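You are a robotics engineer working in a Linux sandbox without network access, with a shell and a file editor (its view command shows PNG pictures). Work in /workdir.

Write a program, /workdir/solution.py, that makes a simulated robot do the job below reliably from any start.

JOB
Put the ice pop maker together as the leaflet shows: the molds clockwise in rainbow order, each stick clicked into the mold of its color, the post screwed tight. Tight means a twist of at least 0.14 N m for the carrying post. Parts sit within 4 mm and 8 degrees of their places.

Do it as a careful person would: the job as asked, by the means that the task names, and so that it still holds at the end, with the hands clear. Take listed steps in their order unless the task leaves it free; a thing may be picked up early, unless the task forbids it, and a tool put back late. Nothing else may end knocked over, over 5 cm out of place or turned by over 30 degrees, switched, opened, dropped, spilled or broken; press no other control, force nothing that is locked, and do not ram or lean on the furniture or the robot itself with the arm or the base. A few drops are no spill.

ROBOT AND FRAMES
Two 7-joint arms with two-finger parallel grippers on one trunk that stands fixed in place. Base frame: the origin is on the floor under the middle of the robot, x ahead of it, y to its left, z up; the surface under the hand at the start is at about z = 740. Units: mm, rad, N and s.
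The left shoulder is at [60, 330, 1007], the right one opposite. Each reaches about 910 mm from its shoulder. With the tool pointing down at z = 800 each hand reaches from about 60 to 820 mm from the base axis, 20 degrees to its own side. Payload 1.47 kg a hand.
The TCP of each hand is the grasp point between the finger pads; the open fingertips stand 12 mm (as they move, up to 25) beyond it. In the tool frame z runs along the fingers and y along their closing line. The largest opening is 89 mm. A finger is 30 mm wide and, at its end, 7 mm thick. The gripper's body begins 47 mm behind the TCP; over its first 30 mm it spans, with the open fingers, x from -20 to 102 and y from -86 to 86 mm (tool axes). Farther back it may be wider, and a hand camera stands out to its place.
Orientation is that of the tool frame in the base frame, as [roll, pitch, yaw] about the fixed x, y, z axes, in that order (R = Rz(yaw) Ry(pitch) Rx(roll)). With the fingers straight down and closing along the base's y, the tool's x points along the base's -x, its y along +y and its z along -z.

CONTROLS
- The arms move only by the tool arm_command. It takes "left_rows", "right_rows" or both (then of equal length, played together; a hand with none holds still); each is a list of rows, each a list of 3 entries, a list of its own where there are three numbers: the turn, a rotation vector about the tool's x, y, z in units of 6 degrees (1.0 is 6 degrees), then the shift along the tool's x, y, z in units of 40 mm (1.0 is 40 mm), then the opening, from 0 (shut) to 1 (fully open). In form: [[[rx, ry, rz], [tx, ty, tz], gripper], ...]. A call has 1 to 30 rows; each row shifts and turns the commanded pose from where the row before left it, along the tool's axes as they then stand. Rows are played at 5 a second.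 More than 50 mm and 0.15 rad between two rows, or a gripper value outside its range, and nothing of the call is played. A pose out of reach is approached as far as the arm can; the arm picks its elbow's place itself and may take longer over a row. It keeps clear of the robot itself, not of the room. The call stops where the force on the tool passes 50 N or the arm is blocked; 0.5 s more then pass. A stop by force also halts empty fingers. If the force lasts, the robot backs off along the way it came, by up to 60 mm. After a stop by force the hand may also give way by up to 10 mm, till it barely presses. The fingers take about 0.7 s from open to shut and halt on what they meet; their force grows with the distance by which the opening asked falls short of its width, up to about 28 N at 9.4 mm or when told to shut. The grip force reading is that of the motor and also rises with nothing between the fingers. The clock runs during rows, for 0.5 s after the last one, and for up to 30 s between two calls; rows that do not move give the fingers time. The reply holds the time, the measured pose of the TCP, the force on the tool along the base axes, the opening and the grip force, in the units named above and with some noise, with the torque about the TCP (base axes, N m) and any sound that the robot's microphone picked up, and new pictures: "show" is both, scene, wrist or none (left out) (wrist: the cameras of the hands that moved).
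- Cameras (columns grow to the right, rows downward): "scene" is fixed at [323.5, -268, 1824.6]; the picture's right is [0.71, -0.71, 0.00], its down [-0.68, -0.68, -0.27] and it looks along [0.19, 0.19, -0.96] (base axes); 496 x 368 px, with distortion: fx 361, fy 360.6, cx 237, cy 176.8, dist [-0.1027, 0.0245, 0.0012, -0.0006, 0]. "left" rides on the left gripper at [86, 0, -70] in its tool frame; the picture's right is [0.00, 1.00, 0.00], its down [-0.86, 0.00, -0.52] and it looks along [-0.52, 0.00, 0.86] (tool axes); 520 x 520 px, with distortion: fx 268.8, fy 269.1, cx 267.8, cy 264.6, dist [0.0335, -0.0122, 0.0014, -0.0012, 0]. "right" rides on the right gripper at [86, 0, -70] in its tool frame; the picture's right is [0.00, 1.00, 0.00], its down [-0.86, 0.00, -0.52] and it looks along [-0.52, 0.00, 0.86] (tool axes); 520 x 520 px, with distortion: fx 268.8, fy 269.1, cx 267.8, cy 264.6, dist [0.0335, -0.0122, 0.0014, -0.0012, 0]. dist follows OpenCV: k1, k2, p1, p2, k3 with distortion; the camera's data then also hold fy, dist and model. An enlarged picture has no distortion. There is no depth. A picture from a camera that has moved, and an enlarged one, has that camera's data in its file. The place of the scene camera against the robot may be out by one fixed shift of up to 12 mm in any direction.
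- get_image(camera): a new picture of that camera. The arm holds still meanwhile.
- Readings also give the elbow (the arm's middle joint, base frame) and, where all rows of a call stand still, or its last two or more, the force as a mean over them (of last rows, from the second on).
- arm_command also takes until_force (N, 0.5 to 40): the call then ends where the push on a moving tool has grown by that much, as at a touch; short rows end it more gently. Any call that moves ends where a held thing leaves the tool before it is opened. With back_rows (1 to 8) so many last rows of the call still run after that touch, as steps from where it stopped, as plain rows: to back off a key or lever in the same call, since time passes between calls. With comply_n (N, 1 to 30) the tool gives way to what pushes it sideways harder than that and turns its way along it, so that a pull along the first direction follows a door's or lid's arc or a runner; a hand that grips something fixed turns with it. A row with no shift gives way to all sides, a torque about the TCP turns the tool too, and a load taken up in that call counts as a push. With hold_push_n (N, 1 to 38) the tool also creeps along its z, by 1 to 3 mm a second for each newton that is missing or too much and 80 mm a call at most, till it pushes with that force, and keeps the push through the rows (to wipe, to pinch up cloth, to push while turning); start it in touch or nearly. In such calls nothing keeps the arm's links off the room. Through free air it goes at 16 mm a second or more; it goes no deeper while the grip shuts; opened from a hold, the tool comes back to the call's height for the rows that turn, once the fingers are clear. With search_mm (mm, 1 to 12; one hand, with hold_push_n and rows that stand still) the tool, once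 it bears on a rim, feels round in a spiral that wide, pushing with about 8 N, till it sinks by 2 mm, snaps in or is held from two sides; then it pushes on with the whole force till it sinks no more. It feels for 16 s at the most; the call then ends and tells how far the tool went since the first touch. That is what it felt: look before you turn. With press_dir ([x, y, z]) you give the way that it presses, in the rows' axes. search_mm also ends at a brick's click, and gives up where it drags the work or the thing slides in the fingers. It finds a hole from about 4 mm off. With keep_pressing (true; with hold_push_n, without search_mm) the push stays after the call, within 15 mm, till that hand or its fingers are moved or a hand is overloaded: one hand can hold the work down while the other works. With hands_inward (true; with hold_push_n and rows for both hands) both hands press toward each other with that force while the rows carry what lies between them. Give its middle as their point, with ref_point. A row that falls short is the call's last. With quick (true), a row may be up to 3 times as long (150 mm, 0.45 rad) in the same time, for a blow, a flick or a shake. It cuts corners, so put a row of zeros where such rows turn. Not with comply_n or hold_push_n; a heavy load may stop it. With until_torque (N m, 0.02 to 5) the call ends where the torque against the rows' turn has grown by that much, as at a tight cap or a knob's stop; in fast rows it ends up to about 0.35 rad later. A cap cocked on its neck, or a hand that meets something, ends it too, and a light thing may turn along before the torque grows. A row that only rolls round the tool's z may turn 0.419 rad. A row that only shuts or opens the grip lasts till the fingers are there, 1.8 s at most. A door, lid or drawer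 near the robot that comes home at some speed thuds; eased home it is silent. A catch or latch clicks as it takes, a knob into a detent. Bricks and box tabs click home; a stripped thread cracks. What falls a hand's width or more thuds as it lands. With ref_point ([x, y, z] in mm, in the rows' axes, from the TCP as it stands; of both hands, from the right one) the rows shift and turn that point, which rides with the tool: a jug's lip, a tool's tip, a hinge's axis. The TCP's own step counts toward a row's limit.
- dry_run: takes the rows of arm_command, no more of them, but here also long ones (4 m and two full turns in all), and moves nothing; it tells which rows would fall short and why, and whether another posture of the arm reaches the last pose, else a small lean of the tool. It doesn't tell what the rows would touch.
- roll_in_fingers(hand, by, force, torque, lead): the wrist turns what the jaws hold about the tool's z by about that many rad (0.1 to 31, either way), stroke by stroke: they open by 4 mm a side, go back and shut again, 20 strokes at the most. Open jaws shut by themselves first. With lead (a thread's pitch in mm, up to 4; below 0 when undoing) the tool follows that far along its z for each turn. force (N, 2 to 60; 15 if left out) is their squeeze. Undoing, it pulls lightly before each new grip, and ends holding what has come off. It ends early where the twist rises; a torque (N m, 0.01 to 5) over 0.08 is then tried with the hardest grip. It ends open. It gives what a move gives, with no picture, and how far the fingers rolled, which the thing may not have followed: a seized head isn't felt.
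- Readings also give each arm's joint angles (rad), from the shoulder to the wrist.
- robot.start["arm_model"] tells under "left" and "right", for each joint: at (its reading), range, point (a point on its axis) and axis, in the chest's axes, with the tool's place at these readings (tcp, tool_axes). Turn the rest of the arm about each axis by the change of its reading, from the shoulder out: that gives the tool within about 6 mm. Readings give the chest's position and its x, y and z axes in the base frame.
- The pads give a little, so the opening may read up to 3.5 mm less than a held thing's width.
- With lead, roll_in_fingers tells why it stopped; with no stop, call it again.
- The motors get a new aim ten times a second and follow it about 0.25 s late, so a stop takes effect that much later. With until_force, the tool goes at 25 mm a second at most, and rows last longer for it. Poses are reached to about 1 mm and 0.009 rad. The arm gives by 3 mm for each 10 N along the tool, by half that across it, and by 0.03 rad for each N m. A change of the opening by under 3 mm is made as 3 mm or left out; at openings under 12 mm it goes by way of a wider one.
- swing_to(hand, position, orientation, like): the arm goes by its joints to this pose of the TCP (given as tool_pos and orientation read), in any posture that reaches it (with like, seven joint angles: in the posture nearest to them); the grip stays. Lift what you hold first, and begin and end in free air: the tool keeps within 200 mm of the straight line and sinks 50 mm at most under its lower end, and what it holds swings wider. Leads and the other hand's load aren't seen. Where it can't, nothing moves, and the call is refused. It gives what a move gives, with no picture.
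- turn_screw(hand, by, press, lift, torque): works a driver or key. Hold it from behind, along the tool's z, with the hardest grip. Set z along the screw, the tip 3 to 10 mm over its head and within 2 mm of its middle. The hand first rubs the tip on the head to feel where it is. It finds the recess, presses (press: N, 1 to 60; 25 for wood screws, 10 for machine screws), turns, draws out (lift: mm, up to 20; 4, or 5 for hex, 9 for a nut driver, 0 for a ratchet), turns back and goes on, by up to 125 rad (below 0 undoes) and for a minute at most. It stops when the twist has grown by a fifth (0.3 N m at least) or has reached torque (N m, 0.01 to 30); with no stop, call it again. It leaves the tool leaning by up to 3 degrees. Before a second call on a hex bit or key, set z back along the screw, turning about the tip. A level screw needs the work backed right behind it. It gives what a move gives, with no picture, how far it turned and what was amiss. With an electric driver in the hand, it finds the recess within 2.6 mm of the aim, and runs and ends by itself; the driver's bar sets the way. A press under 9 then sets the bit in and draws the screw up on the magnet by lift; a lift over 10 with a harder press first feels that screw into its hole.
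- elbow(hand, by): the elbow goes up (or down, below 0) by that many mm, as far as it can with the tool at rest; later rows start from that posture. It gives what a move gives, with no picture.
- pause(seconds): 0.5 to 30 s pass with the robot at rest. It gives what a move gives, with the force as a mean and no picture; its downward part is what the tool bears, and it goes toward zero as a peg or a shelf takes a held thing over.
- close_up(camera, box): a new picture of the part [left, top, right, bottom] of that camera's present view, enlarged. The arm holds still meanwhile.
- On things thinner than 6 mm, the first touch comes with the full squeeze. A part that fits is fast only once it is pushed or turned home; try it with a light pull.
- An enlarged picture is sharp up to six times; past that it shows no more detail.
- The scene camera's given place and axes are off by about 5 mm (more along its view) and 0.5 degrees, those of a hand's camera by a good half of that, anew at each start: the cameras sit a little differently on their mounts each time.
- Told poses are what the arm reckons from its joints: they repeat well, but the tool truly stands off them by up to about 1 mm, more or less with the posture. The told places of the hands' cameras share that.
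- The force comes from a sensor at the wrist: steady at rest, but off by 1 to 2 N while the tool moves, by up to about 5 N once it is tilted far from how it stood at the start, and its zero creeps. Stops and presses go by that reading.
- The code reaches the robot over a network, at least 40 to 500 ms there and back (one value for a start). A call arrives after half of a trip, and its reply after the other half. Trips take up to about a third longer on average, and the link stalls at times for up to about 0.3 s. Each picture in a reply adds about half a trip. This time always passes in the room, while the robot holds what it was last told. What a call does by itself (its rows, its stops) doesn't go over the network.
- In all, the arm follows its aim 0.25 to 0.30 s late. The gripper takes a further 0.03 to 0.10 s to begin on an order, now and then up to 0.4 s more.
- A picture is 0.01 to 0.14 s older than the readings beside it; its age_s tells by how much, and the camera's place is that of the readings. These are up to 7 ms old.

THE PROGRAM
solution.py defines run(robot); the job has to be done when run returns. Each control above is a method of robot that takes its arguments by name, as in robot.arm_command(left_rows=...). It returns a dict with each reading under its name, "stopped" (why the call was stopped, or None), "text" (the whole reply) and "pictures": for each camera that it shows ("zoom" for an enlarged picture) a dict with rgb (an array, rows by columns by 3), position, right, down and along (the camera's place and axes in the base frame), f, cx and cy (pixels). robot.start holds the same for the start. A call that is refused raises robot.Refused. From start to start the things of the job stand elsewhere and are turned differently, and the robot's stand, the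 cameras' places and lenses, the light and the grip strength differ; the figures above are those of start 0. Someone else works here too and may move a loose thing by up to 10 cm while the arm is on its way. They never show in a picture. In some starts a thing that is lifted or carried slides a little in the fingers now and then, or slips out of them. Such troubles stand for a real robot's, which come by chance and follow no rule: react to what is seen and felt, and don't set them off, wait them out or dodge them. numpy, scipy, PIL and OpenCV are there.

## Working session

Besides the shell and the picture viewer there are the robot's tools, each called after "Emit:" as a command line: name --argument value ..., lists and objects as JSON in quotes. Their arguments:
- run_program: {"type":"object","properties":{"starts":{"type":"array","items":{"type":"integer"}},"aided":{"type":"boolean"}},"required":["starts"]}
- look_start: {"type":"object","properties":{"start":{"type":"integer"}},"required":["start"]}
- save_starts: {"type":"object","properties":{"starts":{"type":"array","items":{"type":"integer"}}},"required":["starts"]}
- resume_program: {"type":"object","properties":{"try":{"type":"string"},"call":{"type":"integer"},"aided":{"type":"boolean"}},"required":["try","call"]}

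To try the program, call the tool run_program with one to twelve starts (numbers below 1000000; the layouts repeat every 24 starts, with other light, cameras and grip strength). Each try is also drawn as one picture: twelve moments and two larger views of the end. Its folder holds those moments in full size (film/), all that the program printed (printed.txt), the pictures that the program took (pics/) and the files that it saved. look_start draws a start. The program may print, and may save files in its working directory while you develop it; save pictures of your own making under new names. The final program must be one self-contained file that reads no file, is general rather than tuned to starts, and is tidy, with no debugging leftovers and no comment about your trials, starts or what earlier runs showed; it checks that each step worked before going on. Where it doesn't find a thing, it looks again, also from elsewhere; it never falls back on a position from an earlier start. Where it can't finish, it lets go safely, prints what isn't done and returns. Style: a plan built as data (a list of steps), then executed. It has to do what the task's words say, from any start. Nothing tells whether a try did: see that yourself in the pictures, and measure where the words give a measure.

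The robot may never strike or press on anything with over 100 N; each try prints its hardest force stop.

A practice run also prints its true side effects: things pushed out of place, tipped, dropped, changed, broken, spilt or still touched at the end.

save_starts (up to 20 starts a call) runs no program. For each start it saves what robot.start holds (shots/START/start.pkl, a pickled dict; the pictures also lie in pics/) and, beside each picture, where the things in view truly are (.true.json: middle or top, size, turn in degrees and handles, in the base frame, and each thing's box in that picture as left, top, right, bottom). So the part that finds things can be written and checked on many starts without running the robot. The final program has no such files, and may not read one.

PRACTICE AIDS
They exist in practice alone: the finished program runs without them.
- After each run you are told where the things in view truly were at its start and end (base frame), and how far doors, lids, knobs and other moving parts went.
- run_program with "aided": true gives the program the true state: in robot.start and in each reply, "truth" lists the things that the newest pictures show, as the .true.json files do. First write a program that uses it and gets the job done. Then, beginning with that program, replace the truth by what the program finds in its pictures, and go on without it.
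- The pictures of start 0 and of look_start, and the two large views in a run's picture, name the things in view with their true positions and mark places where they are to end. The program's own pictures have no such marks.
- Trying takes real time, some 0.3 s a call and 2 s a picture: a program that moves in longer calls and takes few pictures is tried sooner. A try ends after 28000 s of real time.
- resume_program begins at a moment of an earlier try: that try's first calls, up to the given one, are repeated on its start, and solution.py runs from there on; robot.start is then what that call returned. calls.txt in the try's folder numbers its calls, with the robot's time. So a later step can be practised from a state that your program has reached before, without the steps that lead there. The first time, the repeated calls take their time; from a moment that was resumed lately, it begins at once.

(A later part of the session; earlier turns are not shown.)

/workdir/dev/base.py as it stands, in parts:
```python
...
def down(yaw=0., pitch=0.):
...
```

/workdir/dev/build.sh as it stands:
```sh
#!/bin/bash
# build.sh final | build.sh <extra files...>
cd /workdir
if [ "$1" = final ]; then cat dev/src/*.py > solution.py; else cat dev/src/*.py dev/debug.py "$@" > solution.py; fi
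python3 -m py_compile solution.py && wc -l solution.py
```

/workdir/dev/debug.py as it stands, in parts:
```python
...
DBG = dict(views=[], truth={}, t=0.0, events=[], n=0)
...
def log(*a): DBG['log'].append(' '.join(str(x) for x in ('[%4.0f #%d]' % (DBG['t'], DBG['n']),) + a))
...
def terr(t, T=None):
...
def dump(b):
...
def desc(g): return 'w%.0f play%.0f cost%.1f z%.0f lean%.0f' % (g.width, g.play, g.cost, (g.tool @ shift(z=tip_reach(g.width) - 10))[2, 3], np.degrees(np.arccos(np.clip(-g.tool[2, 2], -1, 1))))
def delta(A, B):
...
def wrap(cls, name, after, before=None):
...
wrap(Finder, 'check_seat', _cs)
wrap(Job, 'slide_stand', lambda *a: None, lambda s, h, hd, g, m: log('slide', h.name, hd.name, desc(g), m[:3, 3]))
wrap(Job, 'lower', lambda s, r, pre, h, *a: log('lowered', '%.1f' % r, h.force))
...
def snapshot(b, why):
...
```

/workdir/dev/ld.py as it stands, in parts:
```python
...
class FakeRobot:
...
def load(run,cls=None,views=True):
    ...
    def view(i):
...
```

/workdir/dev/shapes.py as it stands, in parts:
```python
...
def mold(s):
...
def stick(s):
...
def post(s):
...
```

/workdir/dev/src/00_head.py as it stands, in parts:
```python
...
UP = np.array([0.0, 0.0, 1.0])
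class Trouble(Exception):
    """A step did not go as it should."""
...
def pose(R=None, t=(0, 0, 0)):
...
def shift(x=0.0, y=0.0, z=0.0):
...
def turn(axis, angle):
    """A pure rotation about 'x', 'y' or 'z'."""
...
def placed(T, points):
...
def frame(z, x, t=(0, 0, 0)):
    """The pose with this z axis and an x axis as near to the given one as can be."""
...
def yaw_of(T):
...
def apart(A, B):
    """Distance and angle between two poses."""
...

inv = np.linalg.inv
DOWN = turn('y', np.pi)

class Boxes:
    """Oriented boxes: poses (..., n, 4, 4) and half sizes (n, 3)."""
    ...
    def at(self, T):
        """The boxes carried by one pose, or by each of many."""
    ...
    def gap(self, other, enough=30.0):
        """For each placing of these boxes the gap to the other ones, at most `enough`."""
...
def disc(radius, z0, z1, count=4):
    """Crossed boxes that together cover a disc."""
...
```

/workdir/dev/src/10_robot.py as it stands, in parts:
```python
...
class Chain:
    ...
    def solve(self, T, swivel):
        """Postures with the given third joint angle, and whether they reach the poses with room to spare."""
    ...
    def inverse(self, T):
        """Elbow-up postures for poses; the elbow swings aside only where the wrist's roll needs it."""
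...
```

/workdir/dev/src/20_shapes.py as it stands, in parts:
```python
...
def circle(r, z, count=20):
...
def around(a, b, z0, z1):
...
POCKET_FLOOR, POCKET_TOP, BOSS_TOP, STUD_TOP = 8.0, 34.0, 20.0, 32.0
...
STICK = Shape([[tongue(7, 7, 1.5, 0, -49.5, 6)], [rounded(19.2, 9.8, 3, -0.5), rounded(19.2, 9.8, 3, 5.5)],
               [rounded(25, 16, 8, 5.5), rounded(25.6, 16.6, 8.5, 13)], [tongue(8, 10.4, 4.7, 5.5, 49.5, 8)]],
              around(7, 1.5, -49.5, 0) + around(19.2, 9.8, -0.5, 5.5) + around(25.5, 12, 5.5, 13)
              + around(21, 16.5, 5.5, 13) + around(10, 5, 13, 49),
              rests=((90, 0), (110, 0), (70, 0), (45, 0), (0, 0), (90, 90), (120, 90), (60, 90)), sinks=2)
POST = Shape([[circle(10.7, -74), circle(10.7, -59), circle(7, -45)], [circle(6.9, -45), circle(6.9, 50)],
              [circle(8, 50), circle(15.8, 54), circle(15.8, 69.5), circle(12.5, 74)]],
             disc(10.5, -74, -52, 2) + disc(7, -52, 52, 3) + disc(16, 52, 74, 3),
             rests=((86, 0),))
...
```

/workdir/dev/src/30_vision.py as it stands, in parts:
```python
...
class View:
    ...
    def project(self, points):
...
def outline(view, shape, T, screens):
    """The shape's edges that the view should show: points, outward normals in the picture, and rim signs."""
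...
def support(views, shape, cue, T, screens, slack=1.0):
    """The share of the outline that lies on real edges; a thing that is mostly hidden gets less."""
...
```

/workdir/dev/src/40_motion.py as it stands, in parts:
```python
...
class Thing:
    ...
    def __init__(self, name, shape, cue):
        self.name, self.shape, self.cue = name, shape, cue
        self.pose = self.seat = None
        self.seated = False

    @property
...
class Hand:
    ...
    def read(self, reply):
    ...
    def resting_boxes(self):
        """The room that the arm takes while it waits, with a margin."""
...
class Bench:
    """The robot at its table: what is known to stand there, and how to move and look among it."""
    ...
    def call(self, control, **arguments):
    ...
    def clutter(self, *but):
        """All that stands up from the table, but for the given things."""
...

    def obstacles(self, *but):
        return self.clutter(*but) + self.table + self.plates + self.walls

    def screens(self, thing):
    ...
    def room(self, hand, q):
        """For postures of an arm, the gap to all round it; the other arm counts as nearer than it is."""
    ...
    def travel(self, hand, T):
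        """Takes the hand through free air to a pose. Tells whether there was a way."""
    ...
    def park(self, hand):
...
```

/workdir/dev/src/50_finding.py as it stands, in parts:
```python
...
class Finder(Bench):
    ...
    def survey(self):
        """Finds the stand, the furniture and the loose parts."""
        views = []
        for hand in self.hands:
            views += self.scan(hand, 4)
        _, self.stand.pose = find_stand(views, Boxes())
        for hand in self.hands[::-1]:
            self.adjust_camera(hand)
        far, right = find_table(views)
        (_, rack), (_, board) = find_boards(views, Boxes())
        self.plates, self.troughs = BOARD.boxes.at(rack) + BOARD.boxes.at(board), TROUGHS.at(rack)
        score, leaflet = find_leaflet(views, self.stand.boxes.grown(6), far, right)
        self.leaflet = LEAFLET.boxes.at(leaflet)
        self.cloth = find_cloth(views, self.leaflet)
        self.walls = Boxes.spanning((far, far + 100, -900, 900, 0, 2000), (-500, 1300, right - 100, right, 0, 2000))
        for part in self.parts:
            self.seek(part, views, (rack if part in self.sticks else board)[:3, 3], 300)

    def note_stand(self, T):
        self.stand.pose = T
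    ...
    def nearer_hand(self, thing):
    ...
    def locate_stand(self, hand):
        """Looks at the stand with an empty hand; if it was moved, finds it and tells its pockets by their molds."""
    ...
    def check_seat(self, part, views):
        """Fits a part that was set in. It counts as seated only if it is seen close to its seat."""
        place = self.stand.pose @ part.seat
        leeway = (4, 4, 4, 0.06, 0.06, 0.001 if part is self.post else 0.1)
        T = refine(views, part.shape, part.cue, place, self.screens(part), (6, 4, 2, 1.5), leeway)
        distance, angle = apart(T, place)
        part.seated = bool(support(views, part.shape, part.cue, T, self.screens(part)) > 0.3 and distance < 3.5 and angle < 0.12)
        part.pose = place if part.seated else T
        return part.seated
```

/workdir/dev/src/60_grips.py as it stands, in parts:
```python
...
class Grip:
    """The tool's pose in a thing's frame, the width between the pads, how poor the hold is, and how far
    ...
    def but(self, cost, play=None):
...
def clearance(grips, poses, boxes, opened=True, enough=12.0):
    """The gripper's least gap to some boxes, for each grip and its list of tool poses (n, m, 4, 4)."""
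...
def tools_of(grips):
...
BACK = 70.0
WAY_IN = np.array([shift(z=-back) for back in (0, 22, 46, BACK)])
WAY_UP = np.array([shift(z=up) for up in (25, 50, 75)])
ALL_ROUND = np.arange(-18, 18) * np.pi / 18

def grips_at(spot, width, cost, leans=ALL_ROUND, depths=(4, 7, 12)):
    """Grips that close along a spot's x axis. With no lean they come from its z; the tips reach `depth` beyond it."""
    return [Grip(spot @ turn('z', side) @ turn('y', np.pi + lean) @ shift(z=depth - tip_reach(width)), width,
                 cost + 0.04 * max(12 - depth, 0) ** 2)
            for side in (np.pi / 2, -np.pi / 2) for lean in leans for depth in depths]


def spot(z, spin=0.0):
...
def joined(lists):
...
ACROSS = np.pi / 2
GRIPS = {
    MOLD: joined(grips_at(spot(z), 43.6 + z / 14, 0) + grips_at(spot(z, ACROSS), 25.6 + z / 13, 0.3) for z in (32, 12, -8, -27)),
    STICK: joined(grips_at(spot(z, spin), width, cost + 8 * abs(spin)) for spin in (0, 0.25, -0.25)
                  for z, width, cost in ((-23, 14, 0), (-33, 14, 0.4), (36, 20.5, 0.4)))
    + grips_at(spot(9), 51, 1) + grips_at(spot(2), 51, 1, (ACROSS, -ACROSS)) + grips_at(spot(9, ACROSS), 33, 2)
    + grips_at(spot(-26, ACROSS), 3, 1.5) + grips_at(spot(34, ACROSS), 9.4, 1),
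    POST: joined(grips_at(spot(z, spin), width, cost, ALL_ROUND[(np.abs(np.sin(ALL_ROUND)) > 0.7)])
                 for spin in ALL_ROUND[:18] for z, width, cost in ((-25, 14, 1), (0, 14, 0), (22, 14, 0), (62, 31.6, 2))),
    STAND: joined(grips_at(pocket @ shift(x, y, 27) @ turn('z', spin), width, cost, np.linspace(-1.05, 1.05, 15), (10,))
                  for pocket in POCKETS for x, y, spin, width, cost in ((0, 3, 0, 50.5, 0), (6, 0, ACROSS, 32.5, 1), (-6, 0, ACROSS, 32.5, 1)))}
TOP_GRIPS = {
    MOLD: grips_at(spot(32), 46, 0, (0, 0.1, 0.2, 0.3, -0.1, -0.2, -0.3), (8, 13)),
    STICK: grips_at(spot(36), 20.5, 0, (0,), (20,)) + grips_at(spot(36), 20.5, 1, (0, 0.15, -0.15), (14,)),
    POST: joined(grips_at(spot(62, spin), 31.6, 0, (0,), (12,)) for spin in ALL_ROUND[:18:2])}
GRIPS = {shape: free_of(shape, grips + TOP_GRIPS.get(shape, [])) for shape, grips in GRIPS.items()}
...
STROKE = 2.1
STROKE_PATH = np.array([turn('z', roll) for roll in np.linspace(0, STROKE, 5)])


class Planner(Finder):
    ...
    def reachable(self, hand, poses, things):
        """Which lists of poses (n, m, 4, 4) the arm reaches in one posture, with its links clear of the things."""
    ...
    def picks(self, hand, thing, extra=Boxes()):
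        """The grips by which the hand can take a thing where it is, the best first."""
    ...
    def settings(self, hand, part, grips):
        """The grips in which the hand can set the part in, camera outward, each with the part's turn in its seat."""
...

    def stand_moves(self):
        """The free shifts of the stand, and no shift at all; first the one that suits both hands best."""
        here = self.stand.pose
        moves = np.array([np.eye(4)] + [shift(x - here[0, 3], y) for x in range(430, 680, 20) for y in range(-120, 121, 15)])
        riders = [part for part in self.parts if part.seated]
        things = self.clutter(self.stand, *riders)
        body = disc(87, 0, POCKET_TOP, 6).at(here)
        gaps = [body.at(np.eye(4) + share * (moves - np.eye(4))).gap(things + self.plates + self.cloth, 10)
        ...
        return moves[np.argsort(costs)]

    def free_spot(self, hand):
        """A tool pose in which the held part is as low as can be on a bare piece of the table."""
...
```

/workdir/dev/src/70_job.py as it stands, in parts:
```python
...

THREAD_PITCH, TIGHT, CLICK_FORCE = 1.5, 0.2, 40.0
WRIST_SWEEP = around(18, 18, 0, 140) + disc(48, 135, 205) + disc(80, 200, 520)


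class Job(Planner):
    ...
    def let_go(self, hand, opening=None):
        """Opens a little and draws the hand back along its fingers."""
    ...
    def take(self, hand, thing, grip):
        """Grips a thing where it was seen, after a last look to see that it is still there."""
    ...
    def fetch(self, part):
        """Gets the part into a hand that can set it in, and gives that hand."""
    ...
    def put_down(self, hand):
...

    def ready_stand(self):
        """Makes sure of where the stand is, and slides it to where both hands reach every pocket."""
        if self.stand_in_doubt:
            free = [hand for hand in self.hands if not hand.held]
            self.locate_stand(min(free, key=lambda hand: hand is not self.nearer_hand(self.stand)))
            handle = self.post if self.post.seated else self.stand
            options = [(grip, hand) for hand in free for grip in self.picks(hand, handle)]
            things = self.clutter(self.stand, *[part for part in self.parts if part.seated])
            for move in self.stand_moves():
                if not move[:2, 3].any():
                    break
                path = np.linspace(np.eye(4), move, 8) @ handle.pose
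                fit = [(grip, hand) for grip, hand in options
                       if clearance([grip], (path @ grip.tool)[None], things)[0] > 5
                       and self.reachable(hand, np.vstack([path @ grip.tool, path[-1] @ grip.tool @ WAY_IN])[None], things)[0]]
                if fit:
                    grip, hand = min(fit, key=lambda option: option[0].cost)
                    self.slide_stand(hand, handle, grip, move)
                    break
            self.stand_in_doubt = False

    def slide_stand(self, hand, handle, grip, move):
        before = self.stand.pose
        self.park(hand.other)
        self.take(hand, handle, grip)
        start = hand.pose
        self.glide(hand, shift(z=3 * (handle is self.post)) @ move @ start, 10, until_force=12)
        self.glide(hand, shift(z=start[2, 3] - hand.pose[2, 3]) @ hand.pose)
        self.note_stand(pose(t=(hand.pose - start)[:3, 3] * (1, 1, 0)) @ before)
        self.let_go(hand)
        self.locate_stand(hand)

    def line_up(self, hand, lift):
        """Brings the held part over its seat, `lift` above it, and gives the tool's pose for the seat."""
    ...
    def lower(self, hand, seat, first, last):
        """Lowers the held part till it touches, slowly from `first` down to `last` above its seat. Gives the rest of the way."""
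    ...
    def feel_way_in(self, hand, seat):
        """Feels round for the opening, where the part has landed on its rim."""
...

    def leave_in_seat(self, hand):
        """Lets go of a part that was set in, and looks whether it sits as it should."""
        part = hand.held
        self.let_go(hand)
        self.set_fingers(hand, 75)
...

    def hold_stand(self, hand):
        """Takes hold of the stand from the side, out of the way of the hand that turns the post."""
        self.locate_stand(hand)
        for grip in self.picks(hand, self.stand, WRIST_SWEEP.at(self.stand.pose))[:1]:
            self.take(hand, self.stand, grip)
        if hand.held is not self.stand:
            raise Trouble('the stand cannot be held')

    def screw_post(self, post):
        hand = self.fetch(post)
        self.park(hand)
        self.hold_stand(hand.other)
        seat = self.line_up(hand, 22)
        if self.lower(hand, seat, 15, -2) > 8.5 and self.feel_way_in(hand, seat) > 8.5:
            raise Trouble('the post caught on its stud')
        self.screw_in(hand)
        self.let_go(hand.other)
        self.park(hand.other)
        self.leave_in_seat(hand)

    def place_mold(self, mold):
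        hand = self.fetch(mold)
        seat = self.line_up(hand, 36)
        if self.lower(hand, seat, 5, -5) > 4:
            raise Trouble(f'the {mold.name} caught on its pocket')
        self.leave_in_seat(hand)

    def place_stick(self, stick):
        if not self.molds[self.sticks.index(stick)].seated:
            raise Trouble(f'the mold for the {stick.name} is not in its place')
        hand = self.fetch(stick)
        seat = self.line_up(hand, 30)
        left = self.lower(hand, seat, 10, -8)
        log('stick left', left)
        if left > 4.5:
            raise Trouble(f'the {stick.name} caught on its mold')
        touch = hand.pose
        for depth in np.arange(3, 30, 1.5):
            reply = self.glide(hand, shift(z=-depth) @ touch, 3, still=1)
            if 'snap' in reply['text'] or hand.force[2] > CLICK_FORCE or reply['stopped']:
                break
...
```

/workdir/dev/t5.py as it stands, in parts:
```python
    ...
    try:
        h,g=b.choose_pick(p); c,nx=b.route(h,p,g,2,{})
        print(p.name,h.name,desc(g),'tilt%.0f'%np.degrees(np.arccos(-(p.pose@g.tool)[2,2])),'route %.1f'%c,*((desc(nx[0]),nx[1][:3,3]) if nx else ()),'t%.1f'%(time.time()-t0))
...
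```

```bash
cd /workdir; python3 - <<'E'
def sub(p,a,b):
    s=open(p).read(); assert s.count(a)==1,(p,a,s.count(a)); open(p,'w').write(s.replace(a,b))
S='dev/src/20_shapes.py'; M='dev/src/40_motion.py'; G='dev/src/60_grips.py'; J='dev/src/70_job.py'
sub(G,"""STAND: joined(grips_at(pocket @ shift(x, y, 27) @ turn('z', spin), width, cost, np.linspace(-1.05, 1.05, 15), (10,))
                  for pocket in POCKETS for x, y, spin, width, cost in ((0, 3, 0, 50.5, 0), (6, 0, ACROSS, 32.5, 1), (-6, 0, ACROSS, 32.5, 1)))}""",
"STAND: joined(grips_at(pocket @ shift(0, 3, 27), 50.5, 0, np.linspace(-1.04, 1.04, 21), (10,)) for pocket in POCKETS)}")
sub(G,"""STROKE_PATH = np.array([turn('z', roll) for roll in np.linspace(0, STROKE, 5)])
""","""STROKE_PATH = np.array([turn('z', roll) for roll in np.linspace(0, STROKE, 5)])
SCREWING_ROOM = around(18, 18, 0, 140) + disc(48, 135, 205) + disc(80, 200, 520)
""")
s=open(G).read(); i=s.index("    def stand_moves"); j=s.index("    def free_spot")
s=s[:i]+'''    def steadying_grips(self, hand, move=np.eye(4)):
        """The grips on the stand, after a move of it, that leave the other hand room to turn the post."""
        here = self.stand.pose
        self.stand.pose = move @ here
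        grips = self.picks(hand, self.stand, SCREWING_ROOM.at(self.stand.pose))
        self.stand.pose = here
        return grips

    def stand_moves(self):
        """The free moves of the stand over the table, and no move at all; first those that suit both hands best."""
        here = self.stand.pose
        shifts = np.array([np.eye(4)] + [shift(x - here[0, 3], y) for x in range(430, 680, 20) for y in range(-120, 121, 15)])
        things = self.clutter(self.stand, *self.riders())
        body = disc(87, 0, POCKET_TOP, 6).at(here)
        gaps = [body.at(np.eye(4) + share * (shifts - np.eye(4))).gap(things + self.plates + self.cloth, 10)
                for share in np.linspace(0, 1, 9)]
        shifts = shifts[np.min(gaps, axis=0) > min(gaps[0][0] - 0.5, 4)]
        work = np.array([pocket @ frame((0, -0.15, -1), (0, 1, 0), (0, 0, z)) for pocket in POCKETS for z in (95, 200)])
        missed = sum((~hand.chain.inverse(shifts[:, None] @ here @ work)[1]).reshape(len(shifts), -1).sum(1) for hand in self.hands)
        lengths = np.linalg.norm(shifts[:, :3, 3], axis=1)
        costs = 2 * missed + 1.5 * (lengths > 0) + lengths / 150 + (60 - body.at(shifts).gap(things, 60)) / 30
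        moves = [(cost + (yaw != 0) * (0.3 if length else 1.5), S @ here @ turn('z', yaw) @ inv(here))
                 for S, cost, length in zip(shifts, costs, lengths) for yaw in (0, 0.35, -0.35)]
        return [move for _, move in sorted(moves, key=lambda option: option[0])[:45]]

'''+s[j:]
open(G,'w').write(s)
sub(M,"""    def obstacles(self, *but):""","""    def riders(self):
        return [part for part in self.parts if part.seated]

    def obstacles(self, *but):""")
sub('dev/src/50_finding.py',"""        for part in self.parts:
            if part.seated:
                part.pose = T @ part.seat
""","""        for part in self.riders():
            part.pose = T @ part.seat
""")
sub('dev/src/00_head.py','''inv = np.linalg.inv
''','''def between(A, B, share):
    """The pose that lies this share of the straight way from A to B."""
    spin = Rot.from_matrix(A[:3, :3].T @ B[:3, :3]).as_rotvec()
    return pose(A[:3, :3] @ Rot.from_rotvec(share * spin).as_matrix(), A[:3, 3] + share * (B - A)[:3, 3])


inv = np.linalg.inv
''')
s=open(J).read()
s=s.replace("THREAD_PITCH, TIGHT, CLICK_FORCE = 1.5, 0.2, 40.0\nWRIST_SWEEP = around(18, 18, 0, 140) + disc(48, 135, 205) + disc(80, 200, 520)\n","THREAD_PITCH, TIGHT, CLICK_FORCE = 2.0, 0.2, 40.0\n")
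i=s.index("    def ready_stand"); j=s.index("    def line_up")
s=s[:i]+'''    def ready_stand(self):
        """Makes sure of where the stand is, and slides it to where both hands reach every pocket and can steady it."""
        if self.stand_in_doubt:
            free = [hand for hand in self.hands if not hand.held]
            self.locate_stand(min(free, key=lambda hand: hand is not self.nearer_hand(self.stand)))
            handle = self.post if self.post.done else self.stand
            options = sorted(((grip, hand) for hand in free for grip in self.picks(hand, handle)), key=lambda o: o[0].cost)[:40]
            for move in self.stand_moves():
                if self.post.done or all(self.steadying_grips(hand, move) for hand in free):
                    if np.allclose(move, np.eye(4)) or any(self.slide_stand(hand, handle, grip, move) for grip, hand in options):
                        break
            self.stand_in_doubt = False

    def slide_stand(self, hand, handle, grip, move):
        """Moves the stand over the table with this grip. Tells whether the grip was fit for it."""
        before, things = self.stand.pose, self.clutter(self.stand, *self.riders())
        path = np.array([between(handle.pose @ grip.tool, move @ handle.pose @ grip.tool, share) for share in np.linspace(0, 1, 8)])
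        path = np.vstack([path, path[-1] @ WAY_IN])[None]
        if clearance([grip], path, things)[0] < 5 or not self.reachable(hand, path, things + hand.other.resting_boxes())[0]:
            return False
        self.park(hand.other)
        self.take(hand, handle, grip)
        start = hand.pose
        self.glide(hand, shift(z=3 * (handle is self.post)) @ move @ start, 10, until_force=12)
        self.glide(hand, shift(z=start[2, 3] - hand.pose[2, 3]) @ hand.pose)
        after = hand.pose @ inv(start) @ before
        self.note_stand(shift(*after[:2, 3], before[2, 3]) @ turn('z', yaw_of(after)))
        self.let_go(hand)
        self.locate_stand(hand)
        return True

'''+s[j:]
i=s.index("    def hold_stand"); 
s=s[:i]+'''    def hold_stand(self, hand):
        """Takes hold of the stand from the side, out of the way of the hand that turns the post."""
        self.locate_stand(hand)
        grips = self.steadying_grips(hand)
        if not grips:
            raise Trouble('the stand cannot be held')
        self.take(hand, self.stand, grips[0])

    def start_post(self):
        """Sets the post on the stud of the steadied stand, and gives the hand that has its knob."""
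        hand = self.fetch(self.post)
        self.park(hand)
        self.hold_stand(hand.other)
        seat = self.line_up(hand, 22)
        if self.lower(hand, seat, 15, -2) > 7.5 and self.feel_way_in(hand, seat) > 7.5:
            raise Trouble('the post caught on its stud')
        self.post.seated = True
        return hand

    def retake_post(self):
        """Steadies the stand and grips the knob of the post that already stands on its stud."""
        self.ready_stand()
        hand = next((hand for hand in self.hands[::-1] if self.steadying_grips(hand.other)), self.right)
        self.hold_stand(hand.other)
        for grip, spin in self.settings(hand, self.post, TOP_GRIPS[POST][:1])[:1]:
            self.take(hand, self.post, Grip(shift(z=3) @ turn('z', spin) @ grip.tool, grip.width))
        if hand.held is not self.post:
            raise Trouble("the post's knob cannot be reached")
        return hand

    def screw_post(self, post):
        """Turns the post down, stroke by stroke on the side away from the steadying hand, till the twist is reached."""
        hand = self.retake_post() if post.seated else self.start_post()
        knob = placed(post.pose, (0, 0, 62))
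        start = frame(-UP, hand.pose[:3, 0], (knob[0], knob[1], hand.pose[2, 3]))
        hand.held, tight = None, False
        for _ in range(18):
            stopped = self.call('roll_in_fingers', hand=hand.name, by=STROKE, lead=THREAD_PITCH, torque=TIGHT)['stopped']
            hand.opening = hand.gap
            if stopped:
                tight = 'torque asked' in stopped
                break
            start[2, 3] -= THREAD_PITCH * STROKE / (2 * np.pi) * (start[2, 3] - self.stand.pose[2, 3] > 165)
            self.glide(hand, start)
        self.glide(hand, hand.pose @ shift(z=-BACK))
        self.park(hand)
        self.leave_in_seat(hand.other, post)
        if not tight:
            raise Trouble('the post did not become tight')

    def place_mold(self, mold):
        hand = self.fetch(mold)
        seat = self.line_up(hand, 36)
        if self.lower(hand, seat, 5, -5) > 4:
            raise Trouble(f'the {mold.name} caught on its pocket')
        self.leave_in_seat(hand, mold)

    def place_stick(self, stick):
        if not self.molds[self.sticks.index(stick)].seated:
            raise Trouble(f'the mold for the {stick.name} is not in its place')
        hand = self.fetch(stick)
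        seat = self.line_up(hand, 30)
        if self.lower(hand, seat, 10, -8) > 4.5:
            raise Trouble(f'the {stick.name} caught on its mold')
        touch = hand.pose
        for depth in np.arange(3, 30, 1.5):
            reply = self.glide(hand, shift(z=-depth) @ touch, 3, still=1)
            if 'snap' in reply['text'] or hand.force[2] > CLICK_FORCE or reply['stopped']:
                break
        self.glide(hand, shift(z=1) @ hand.pose)
        if 'snap' not in reply['text']:
            raise Trouble(f'the {stick.name} did not click')
        self.leave_in_seat(hand, stick)

    def recover(self, unload):
        """After a trouble: sees what is still held, and gets the hands into free air.

        A loose part stays in its hand unless it is to be put down."""
        self.stand_in_doubt = True
        for hand in sorted(self.hands, key=lambda hand: hand.held is self.stand):
            if hand.held is self.stand or hand.held and hand.held.seated:
                self.let_go(hand)
            elif hand.held and hand.gap < max(hand.width - 6, 0.3):
                hand.held.pose, hand.held = None, None
            if self.room(hand, hand.joints)[0] < 10:
                self.glide(hand, shift(z=60) @ hand.pose if hand.held else hand.pose @ shift(z=-50), 15)
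        for hand in sorted(self.hands, key=lambda hand: hand.held is not None) * 2:
            if apart(hand.pose, hand.rest)[0] > 20:
                self.travel(hand, hand.rest)
        for hand in self.hands:
            if hand.held and unload:
                self.put_down(hand)
                self.park(hand)

    def inspect(self):
        """Looks the stand over with both cameras; a part that is not seen in its seat is no longer done."""
        views = joined(self.locate_stand(hand) for hand in self.hands)
        for part in self.riders():
            part.done &= self.check_seat(part, views)
'''
s=s.replace('''    def leave_in_seat(self, hand):
        """Lets go of a part that was set in, and looks whether it sits as it should."""
        part = hand.held
''','''    def leave_in_seat(self, hand, part):
        """Lets go after a part was set in, and looks whether it sits as it should."""
''')
open(J,'w').write(s)
sub(M,"        self.seated = False\n","        self.seated = self.done = False\n")
sub('dev/debug.py',"wrap(Job, 'slide_stand', lambda *a: None, lambda s, h, hd, g, m: log('slide', h.name, hd.name, desc(g), m[:3, 3]))","wrap(Job, 'slide_stand', lambda s, r, pre, h, hd, g, m: r and log('slid', h.name, hd.name, desc(g), delta(pre, s.stand.pose)), lambda s, *a: s.stand.pose)")
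E
cat > dev/src/80_plan.py <<'E'


# ---------------------------------------------------------------- the plan

ROUNDS, TRIES = 3, 3


def make_plan(job):
    """The steps in the leaflet's order, each as (what is to be done, the skill, the part)."""
    return ([('screw the post tight', job.screw_post, job.post)]
            + [(f'put the {mold.name} in its pocket', job.place_mold, mold) for mold in job.molds]
            + [(f'click the {stick.name} into its mold', job.place_stick, stick) for stick in job.sticks])


def attempt(job, title, skill, *arguments):
    """Tries a step a few times, and tells whether it worked."""
    for count in range(1, TRIES + 1):
        try:
            skill(*arguments)
            return True
        except (Trouble, job.robot.Refused) as trouble:
            print(f'{title}: {trouble}')
        for _ in range(3):
            try:
                job.recover(unload=count > 1)
                break
            except (Trouble, job.robot.Refused) as trouble:
                print(f'getting the hands free: {trouble}')
    return False


def run(robot):
    job = Job(robot)
    plan = make_plan(job)
    if attempt(job, 'find the things', job.survey):
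        for _ in range(ROUNDS):
            for title, skill, part in plan:
                part.done = part.done or attempt(job, title, skill, part)
            attempt(job, 'look the work over', job.inspect)
            if all(part.done for _, _, part in plan):
                break
    attempt(job, 'take the hands away', job.recover, True)
    for title, _, part in plan:
        if not part.done:
            print(f'not done: {title}')
E
cat > dev/main_full.py <<'E'
_run, _Job, _print = run, Job, print
def print(*a):
    log('TROUBLE', *a); snapshot(DBG['job'], a[0]); _print('[%d #%d]' % (DBG['t'], DBG['n']), *a)
def Job(robot):
    DBG['job'] = _Job(robot); return DBG['job']
def _survey(s, r, pre):
    log('survey', '; '.join('%s %s' % (p.name, terr(p)[4:]) for p in s.parts))
wrap(Finder, 'survey', _survey)
for _name in ('find_stand', 'find_leaflet', 'find_boards', 'find_table'):
    def _w(f, name):
        def g(*a):
            r = f(*a)
            log(name, r if name == 'find_table' else ['%.2f %s' % (s, T[:2, 3]) for s, T in (r if name == 'find_boards' else [r])]); return r
        return g
    globals()[_name] = _w(globals()[_name], _name)
_glide = Bench.glide
def glide(self, hand, T, *a, **k):
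    r = _glide(self, hand, T, *a, **k)
    if 'heard' in r['text']: log(r['text'][r['text'].index('heard'):].split('\n')[0], hand.force)
    return r
Bench.glide = glide
def run(robot):
    try: _run(robot)
    except Exception: _print(traceback.format_exc()[-900:]); log(traceback.format_exc()[-1500:])
    dump(DBG['job']); open('log.txt', 'w').write('\n'.join(DBG['log']) + '\n')
E
dev/build.sh dev/main_full.py; sed -i 's/b.choose_pick(p); c,nx/b.choose_pick(p); c,nx/' dev/t5.py; python3 dev/t5.py 011_start5; python3 dev/t5.py 011_start17;  python3 dev/t5.py 011_start23
```

```text
1814 solution.py
{1914, 1148, 130, 5708}
post left w14 play7 cost5.7 z23 lean80 tilt21 route 6.9 w32 play6 cost0.9 z60 lean0 [430.   38.9 847.6] t2.5
red mold left w46 play7 cost0.1 z30 lean10 tilt10 route 0.4 t1.4
orange mold left w46 play7 cost0.6 z34 lean0 tilt0 route 1.0 t1.2
yellow mold left w46 play7 cost0.6 z34 lean0 tilt0 route 1.0 t1.3
green mold left w43 play7 cost1.0 z-8 lean90 tilt2 route 7.6 w46 play6 cost1.6 z34 lean0 [ 430.  -121.9  860.3] t1.1
blue mold left w42 play7 cost2.9 z-29 lean110 tilt20 route 7.6 w46 play6 cost1.6 z34 lean0 [ 430.  -129.9  868.6] t1.4
red stick right w14 play7 cost3.4 z-21 lean70 tilt13 route 6.0 w20 play6 cost0.0 z26 lean0 [ 430.  -129.2  864. ] t0.9
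orange stick right w14 play7 cost7.5 z-34 lean100 tilt17 route 6.0 w20 play6 cost0.0 z26 lean0 [430.    0.7 870.9] t2.7
yellow stick right w20 play7 cost0.0 z26 lean0 tilt0 route 0.0 t1.4
green stick right w14 play7 cost0.6 z-33 lean90 tilt14 route 6.0 w20 play6 cost0.0 z26 lean0 [ 430.  -128.3  872.6] t1.2
there is no way to take the blue stick 0
{1914, 1148, 130, 5708}
post right w32 play7 cost0.0 z60 lean0 tilt0 route 0.4 t3.4
red mold left w46 play7 cost0.1 z30 lean10 tilt10 route 0.4 t1.0
orange mold left w46 play7 cost0.6 z34 lean0 tilt0 route 1.0 t1.1
yellow mold left w46 play7 cost0.6 z34 lean0 tilt0 route 1.0 t1.0
green mold left w46 play7 cost0.6 z34 lean0 tilt0 route 1.0 t1.3
blue mold left w25 play7 cost0.3 z-8 lean90 tilt2 route 7.6 w46 play6 cost1.6 z34 lean0 [499.9 139.3 861.6] t1.1
red stick right w20 play7 cost0.0 z26 lean0 tilt0 route 0.0 t1.4
orange stick right w14 play7 cost0.8 z-33 lean100 tilt8 route 6.0 w20 play6 cost0.0 z26 lean0 [430.  131.9 873.3] t1.0
yellow stick right w14 play7 cost1.0 z-23 lean90 tilt0 route 6.0 w20 play6 cost0.0 z26 lean0 [500.  129.9 867.3] t0.7
green stick right w20 play7 cost0.0 z26 lean0 tilt0 route 0.0 t1.3
blue stick right w20 play7 cost1.0 z36 lean90 tilt0 route 14.0 w14 play7 cost0.0 z-21 lean180 [570.  132.8 874.1] t2.4
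{1914, 1148, 130, 5708}
post right w32 play7 cost0.0 z60 lean0 tilt0 route 0.4 t2.5
red mold left w46 play7 cost0.1 z30 lean10 tilt10 route 0.4 t1.1
orange mold right w43 play7 cost5.6 z-8 lean90 tilt2 route 7.6 w46 play6 cost1.6 z34 lean0 [430.  121.9 860.3] t1.0
yellow mold left w43 play7 cost2.7 z-9 lean100 tilt12 route 7.6 w46 play6 cost1.6 z34 lean0 [430.   13.6 864.9] t1.2
green mold left w46 play7 cost0.6 z34 lean0 tilt0 route 1.0 t1.2
blue mold left w46 play7 cost0.6 z34 lean0 tilt0 route 1.0 t1.2
red stick right w20 play7 cost0.4 z36 lean90 tilt0 route 14.0 w14 play7 cost0.0 z-21 lean180 [ 430.  -125.4  875.4] t1.8
orange stick right w14 play7 cost3.6 z-33 lean90 tilt14 route 6.0 w20 play6 cost0.0 z26 lean0 [ 430.  -126.5  870.8] t1.0
yellow stick right w14 play7 cost0.0 z-22 lean110 tilt7 route 6.0 w20 play6 cost0.0 z26 lean0 [430.   -5.  872.4] t1.5
green stick right w14 play7 cost1.5 z-34 lean100 tilt10 route 6.0 w20 play6 cost0.0 z26 lean0 [ 430.  -126.2  871.6] t1.1
blue stick right w51 play7 cost1.0 z2 lean90 tilt0 route 9.8 w20 play6 cost3.8 z32 lean0 [ 430.  -143.5  858.9] t1.1
```

```bash
cd /workdir; cat >> dev/ld.py <<'E'
def why(b,p,h=None,n=12):
    h=h or b.nearer_hand(p)
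    tilts=np.arccos(-(p.pose@tools_of(GRIPS[p.shape]))[:,0,2,2].clip(-1,1))
    G=[(g.but(0,3.5),t) for g,t in zip(GRIPS[p.shape],tilts) if t<1.05]
    gs=[g for g,_ in G]; T=p.pose@tools_of(gs)
    names={t.name:t.boxes for t in [b.stand]+b.parts if t is not p and t.pose is not None}; names.update(leaf=b.leaflet,walls=b.walls,troughs=b.troughs,arm=h.other.resting_boxes())
    ok=b.reachable(h,np.hstack([T,T@WAY_IN[-1],WAY_UP[-1]@T]),b.clutter(p)+b.table+b.walls)
    fl=clearance(gs,T,b.table+b.plates,False)
    gaps={k:clearance(gs,T@WAY_IN,v) for k,v in names.items()}; up=clearance(gs,WAY_UP@T,b.clutter(p),False)
    worst=np.min([fl,up]+list(gaps.values()),axis=0)-20*~ok
    for i in np.argsort(-worst)[:n]:
        print(desc(gs[i]),'tilt%.0f floor %.1f up %.1f'%(np.degrees(G[i][1]),fl[i],up[i]),ok[i],T[i,0,:3,2],{k:round(float(v[i]),1) for k,v in gaps.items() if v[i]<6})
def show(b,ids,things,out='v/x.png',size=400,cols=4):
    ims=[]
    for i in ids:
        v=b.view(i); im=cv2.resize(v.smooth.clip(0,255).astype(np.uint8),None,fx=2,fy=2,interpolation=cv2.INTER_CUBIC)
        for t in things:
            T=v.info['things'][t.name] if not isinstance(t,tuple) else t[1]; t=t[0] if isinstance(t,tuple) else t
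            if T is None: continue
            for px in v.project(outline(v,t.shape,T,Boxes())[0])[0]: cv2.circle(im,tuple(np.round(px*2+0.5).astype(int).tolist()),1,(255,0,255),-1)
        im=cv2.resize(im,(size,size),interpolation=cv2.INTER_AREA); cv2.putText(im,str(i),(4,16),0,0.55,(255,255,255),2); ims.append(im)
    while len(ims)%min(cols,len(ims)): ims.append(ims[0]*0)
    c=min(cols,len(ims)); cv2.imwrite(out,np.vstack([np.hstack(ims[k:k+c]) for k in range(0,len(ims),c)])[...,::-1])
E
cat > dev/t6.py <<'E'
exec(open('dev/ld.py').read())
b=load('011_start5'); p=b.by['blue stick']; print(p.pose); why(b,p)
show(b,[4,5,6,7],[(p,p.pose)],size=520,cols=2)
E
python3 dev/t6.py
```

```text
[[   1.    -0.     0.   780.1]
 [   0.    -0.    -1.  -227.7]
 [   0.     1.    -0.   764.2]
 [   0.     0.     0.     1. ]]
w14 play4 cost4.6 z-23 lean90 tilt14 floor 8.6 up 7.6 False [-0.2 -0.  -1. ] {'troughs': 4.3}
w14 play4 cost4.6 z-23 lean90 tilt14 floor 8.6 up 7.6 False [-0.2 -0.  -1. ] {'troughs': 4.3}
w14 play4 cost5.0 z-33 lean90 tilt14 floor 8.6 up 7.6 False [-0.2 -0.  -1. ] {'troughs': 4.2}
w14 play4 cost5.0 z-33 lean90 tilt14 floor 8.6 up 7.6 False [-0.2 -0.  -1. ] {'troughs': 4.2}
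w14 play4 cost4.6 z-22 lean80 tilt17 floor 6.0 up 7.3 False [-0.2  0.2 -1. ] {'troughs': 4.0}
w14 play4 cost4.6 z-22 lean80 tilt17 floor 6.0 up 7.3 False [-0.2  0.2 -1. ] {'troughs': 4.0}
w14 play4 cost5.0 z-32 lean80 tilt17 floor 6.0 up 7.3 False [-0.2  0.2 -1. ] {'troughs': 3.9}
w14 play4 cost5.0 z-32 lean80 tilt17 floor 6.0 up 7.3 False [-0.2  0.2 -1. ] {'troughs': 3.9}
w14 play4 cost4.6 z-24 lean100 tilt17 floor 5.9 up 7.3 False [-0.2 -0.2 -1. ] {'troughs': 3.9}
w14 play4 cost4.6 z-24 lean100 tilt17 floor 5.9 up 7.3 False [-0.2 -0.2 -1. ] {'troughs': 3.9}
w14 play4 cost5.0 z-34 lean100 tilt17 floor 5.9 up 7.2 False [-0.2 -0.2 -1. ] {'troughs': 3.8}
w14 play4 cost5.0 z-34 lean100 tilt17 floor 5.9 up 7.2 False [-0.2 -0.2 -1. ] {'troughs': 3.8}
```

View /workdir/v/x.png

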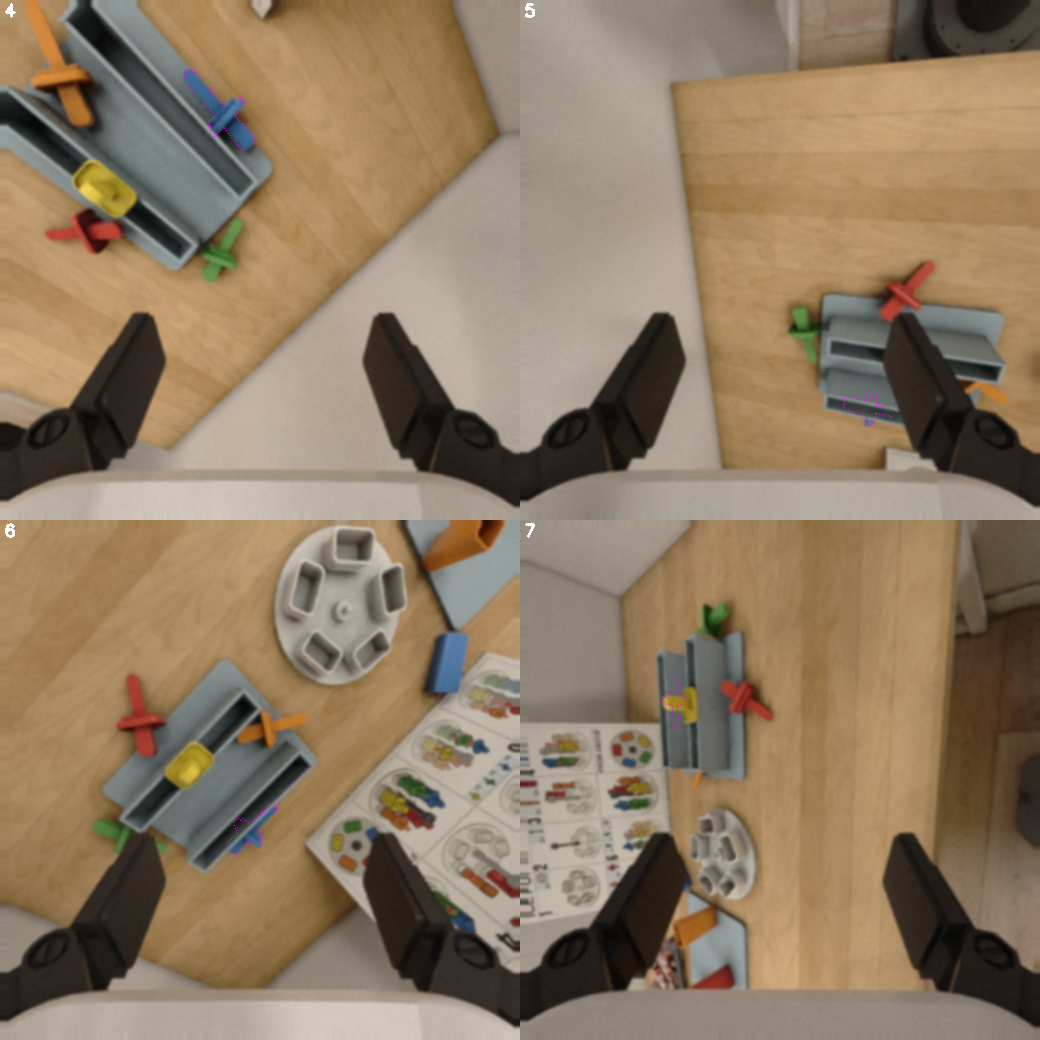

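```bash
cd /workdir; python3 - <<'E'
def sub(p,a,b):
    s=open(p).read(); assert s.count(a)==1,(p,a,s.count(a)); open(p,'w').write(s.replace(a,b))
F='dev/src/50_finding.py'; G='dev/src/60_grips.py'; J='dev/src/70_job.py'
sub(G,"""    + grips_at(spot(-26, ACROSS), 3, 1.5) + grips_at(spot(34, ACROSS), 9.4, 1),
""","""    + grips_at(spot(-26, ACROSS), 3, 1.5) + grips_at(spot(34, ACROSS), 9.4, 1)
    + joined(grips_at(shift(x, y, 6.5) @ turn('y', ACROSS), 12, 2, depths=(7,))
             for x, y in ((0, 14), (0, -14), (9, 14), (9, -14), (-9, 14), (-9, -14), (20, 0), (-20, 0))),
""")
sub(F,'''        """Fits a part that was set in. It counts as seated only if it is seen close to its seat."""''','''        """Fits a part that was set in, and tells whether it is home. The post is seated as soon as it stands on its stud."""''')
sub(F,"""        part.seated = bool(support(views, part.shape, part.cue, T, self.screens(part)) > 0.3 and distance < 3.5 and angle < 0.12)
        part.pose = place if part.seated else T
        return part.seated
""","""        upright = support(views, part.shape, part.cue, T, self.screens(part)) > 0.3 and angle < 0.12
        part.seated = bool(upright and distance < (10 if part is self.post else 3.5))
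        part.pose = place if part.seated else T
        return part.seated and distance < 3.5
""")
E
cat > dev/t6.py <<'E'
exec(open('dev/ld.py').read())
b=load('011_start5'); p=b.by['blue stick']; print([desc(g) for g in b.picks(b.right,p)[:4]])
E
python3 dev/t6.py; python3 dev/t5.py 011_start5 | tail -5; dev/build.sh dev/main_full.py
```

```text
[]
red stick right w14 play7 cost3.4 z-21 lean70 tilt13 route 6.0 w20 play6 cost0.0 z26 lean0 [ 430.  -129.2  864. ] t0.9
orange stick right w14 play7 cost7.5 z-34 lean100 tilt17 route 6.0 w20 play6 cost0.0 z26 lean0 [430.    0.7 870.9] t2.8
yellow stick right w20 play7 cost0.0 z26 lean0 tilt0 route 0.0 t1.4
green stick right w14 play7 cost0.6 z-33 lean90 tilt14 route 6.0 w20 play6 cost0.0 z26 lean0 [ 430.  -128.3  872.6] t1.2
there is no way to take the blue stick 0
1817 solution.py
```

```bash
cd /workdir; cat > dev/t6.py <<'E'
exec(open('dev/ld.py').read())
b=load('011_start5'); p=b.by['blue stick']
gs=[g for g in GRIPS[STICK] if g.width==12]; print(len(gs))
GRIPS[STICK]=gs
if gs: why(b,p,n=8)
h=b.right
for tilt in (-10,-5,0,5,10):
    T=shift(780,-228,775)@turn('y',-np.radians(tilt))@DOWN
    print(tilt,h.chain.solve(np.array([T,T@WAY_IN[-1],WAY_UP[-1]@T]),0.0))
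print(h.chain.low,h.chain.high)
E
python3 dev/t6.py
```

```text
40
w12 play4 cost3.0 z6 lean90 tilt10 floor 12.0 up -0.6 True [ 0.2  0.  -1. ] {'troughs': -5.0}
w12 play4 cost3.0 z6 lean90 tilt10 floor 12.0 up -0.6 True [ 0.2  0.  -1. ] {'troughs': -5.0}
w12 play4 cost3.0 z6 lean90 tilt10 floor 12.0 up 12.0 False [-0.2 -0.  -1. ] {}
w12 play4 cost3.0 z6 lean90 tilt20 floor 12.0 up 12.0 False [-0.3 -0.  -0.9] {}
w12 play4 cost3.0 z6 lean90 tilt10 floor 12.0 up 12.0 False [-0.2 -0.  -1. ] {}
w12 play4 cost3.0 z7 lean90 tilt20 floor 12.0 up 12.0 False [-0.3 -0.  -0.9] {}
w12 play4 cost3.0 z6 lean90 tilt0 floor 12.0 up 12.0 False [ 0.  0. -1.] {}
w12 play4 cost3.0 z6 lean90 tilt0 floor 12.0 up 12.0 False [ 0.  0. -1.] {}
-10 (array([[ 0.1,  1.4,  0. ,  0.4,  0. ,  1.5, -3. ],
       [ 0.1,  1.3,  0. ,  0.4,  0. ,  1.5, -3. ],
       [ 0.1,  1.3,  0. ,  0.4,  0. ,  1.6, -3. ]]), array([False, False, False]))
-5 (array([[ 0.1,  1.4,  0. ,  0.4,  0. ,  1.4, -3. ],
       [ 0.1,  1.3,  0. ,  0.4,  0. ,  1.5, -3. ],
       [ 0.1,  1.3,  0. ,  0.4,  0. ,  1.5, -3. ]]), array([False, False, False]))
0 (array([[ 0.1,  1.4,  0. ,  0.4, -0. ,  1.4, -3. ],
       [ 0.1,  1.3,  0. ,  0.4, -0. ,  1.5, -3. ],
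       [ 0.1,  1.3,  0. ,  0.4, -0. ,  1.5, -3. ]]), array([False, False, False]))
5 (array([[ 0.1,  1.1,  0. ,  0.9, -0. ,  1.1, -3. ],
       [ 0.1,  1. ,  0. ,  0.9, -0. ,  1.2, -3. ],
       [ 0.1,  1. ,  0. ,  0.8, -0. ,  1.2, -3. ]]), array([False, False, False]))
10 (array([[ 0.1,  1. ,  0. ,  1.1, -0. ,  0.9, -3. ],
       [ 0.1,  0.9,  0. ,  1.2, -0. ,  0.9, -3. ],
       [ 0.1,  0.9,  0. ,  1.1, -0. ,  1. , -3. ]]), array([False, False, False]))
[-3.1 -2.  -3.1 -0.1 -3.1 -1.7 -3.1] [3.1 2.1 3.1 3.2 3.1 3.1 3.1]
```

```bash
cd /workdir; python3 - <<'E'
def sub(p,a,b):
    s=open(p).read(); assert s.count(a)==1,(p,a,s.count(a)); open(p,'w').write(s.replace(a,b))
G='dev/src/60_grips.py'
sub(G,"""    + joined(grips_at(shift(x, y, 6.5) @ turn('y', ACROSS), 12, 2, depths=(7,))
             for x, y in ((0, 14), (0, -14), (9, 14), (9, -14), (-9, 14), (-9, -14), (20, 0), (-20, 0))),
""","""    + joined(grips_at(shift(x, y, 6.5) @ turn('y', ACROSS), 12, 1.5, depths=(4.5, 7))
             for x, y in [(x, y) for x in (0, 8, -8, 15, -15) for y in (14, -14)] + [(20, 0), (-20, 0)]),
""")
sub(G,"def grips_at(spot, width, cost, leans=ALL_ROUND, depths=(4, 7, 12)):","def grips_at(spot, width, cost, leans=np.r_[ALL_ROUND, ALL_ROUND + np.pi / 36], depths=(4, 7, 12)):")
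E
cat > dev/t6.py <<'E'
import time; t0=time.time()
exec(open('dev/ld.py').read()); print(time.time()-t0)
b=load('011_start5'); p=b.by['blue stick']; print([desc(g) for g in b.picks(b.right,p)[:4]])
E
python3 dev/t6.py; python3 dev/t5.py 011_start5; dev/build.sh dev/main_full.py
```

```text
2.473630428314209
['w12 play7 cost3.8 z6 lean90', 'w12 play7 cost3.8 z6 lean90', 'w12 play7 cost3.8 z6 lean90', 'w12 play7 cost3.8 z6 lean90']
{2266, 5708, 4326, 130}
post left w14 play7 cost5.7 z23 lean80 tilt21 route 6.9 w32 play6 cost0.9 z60 lean0 [430.   38.9 847.6] t2.5
red mold left w46 play7 cost0.1 z30 lean10 tilt10 route 0.4 t1.7
orange mold left w46 play7 cost0.0 z30 lean5 tilt5 route 1.5 t1.8
yellow mold left w46 play7 cost0.0 z30 lean5 tilt5 route 1.5 t2.0
green mold left w43 play7 cost1.0 z-8 lean90 tilt2 route 7.6 w46 play6 cost1.6 z34 lean0 [ 430.  -121.9  860.3] t1.6
blue mold left w42 play7 cost2.4 z-28 lean105 tilt15 route 7.6 w46 play6 cost1.6 z34 lean0 [ 430.  -128.7  868.8] t1.9
red stick right w14 play7 cost3.4 z-21 lean70 tilt13 route 6.0 w20 play6 cost0.0 z26 lean0 [ 430.  -129.2  864. ] t1.6
orange stick right w14 play7 cost7.5 z-34 lean100 tilt17 route 6.0 w20 play6 cost0.0 z26 lean0 [430.    0.7 870.9] t5.1
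yellow stick right w20 play7 cost0.0 z26 lean0 tilt0 route 0.0 t2.5
green stick right w14 play7 cost0.6 z-33 lean95 tilt13 route 6.0 w20 play6 cost0.0 z26 lean0 [ 430.  -128.2  872.9] t2.3
blue stick right w12 play7 cost3.8 z6 lean90 tilt5 route 14.5 w14 play7 cost0.5 z-31 lean150 [424.7   2.6 917.1] t2.8
1817 solution.py
```

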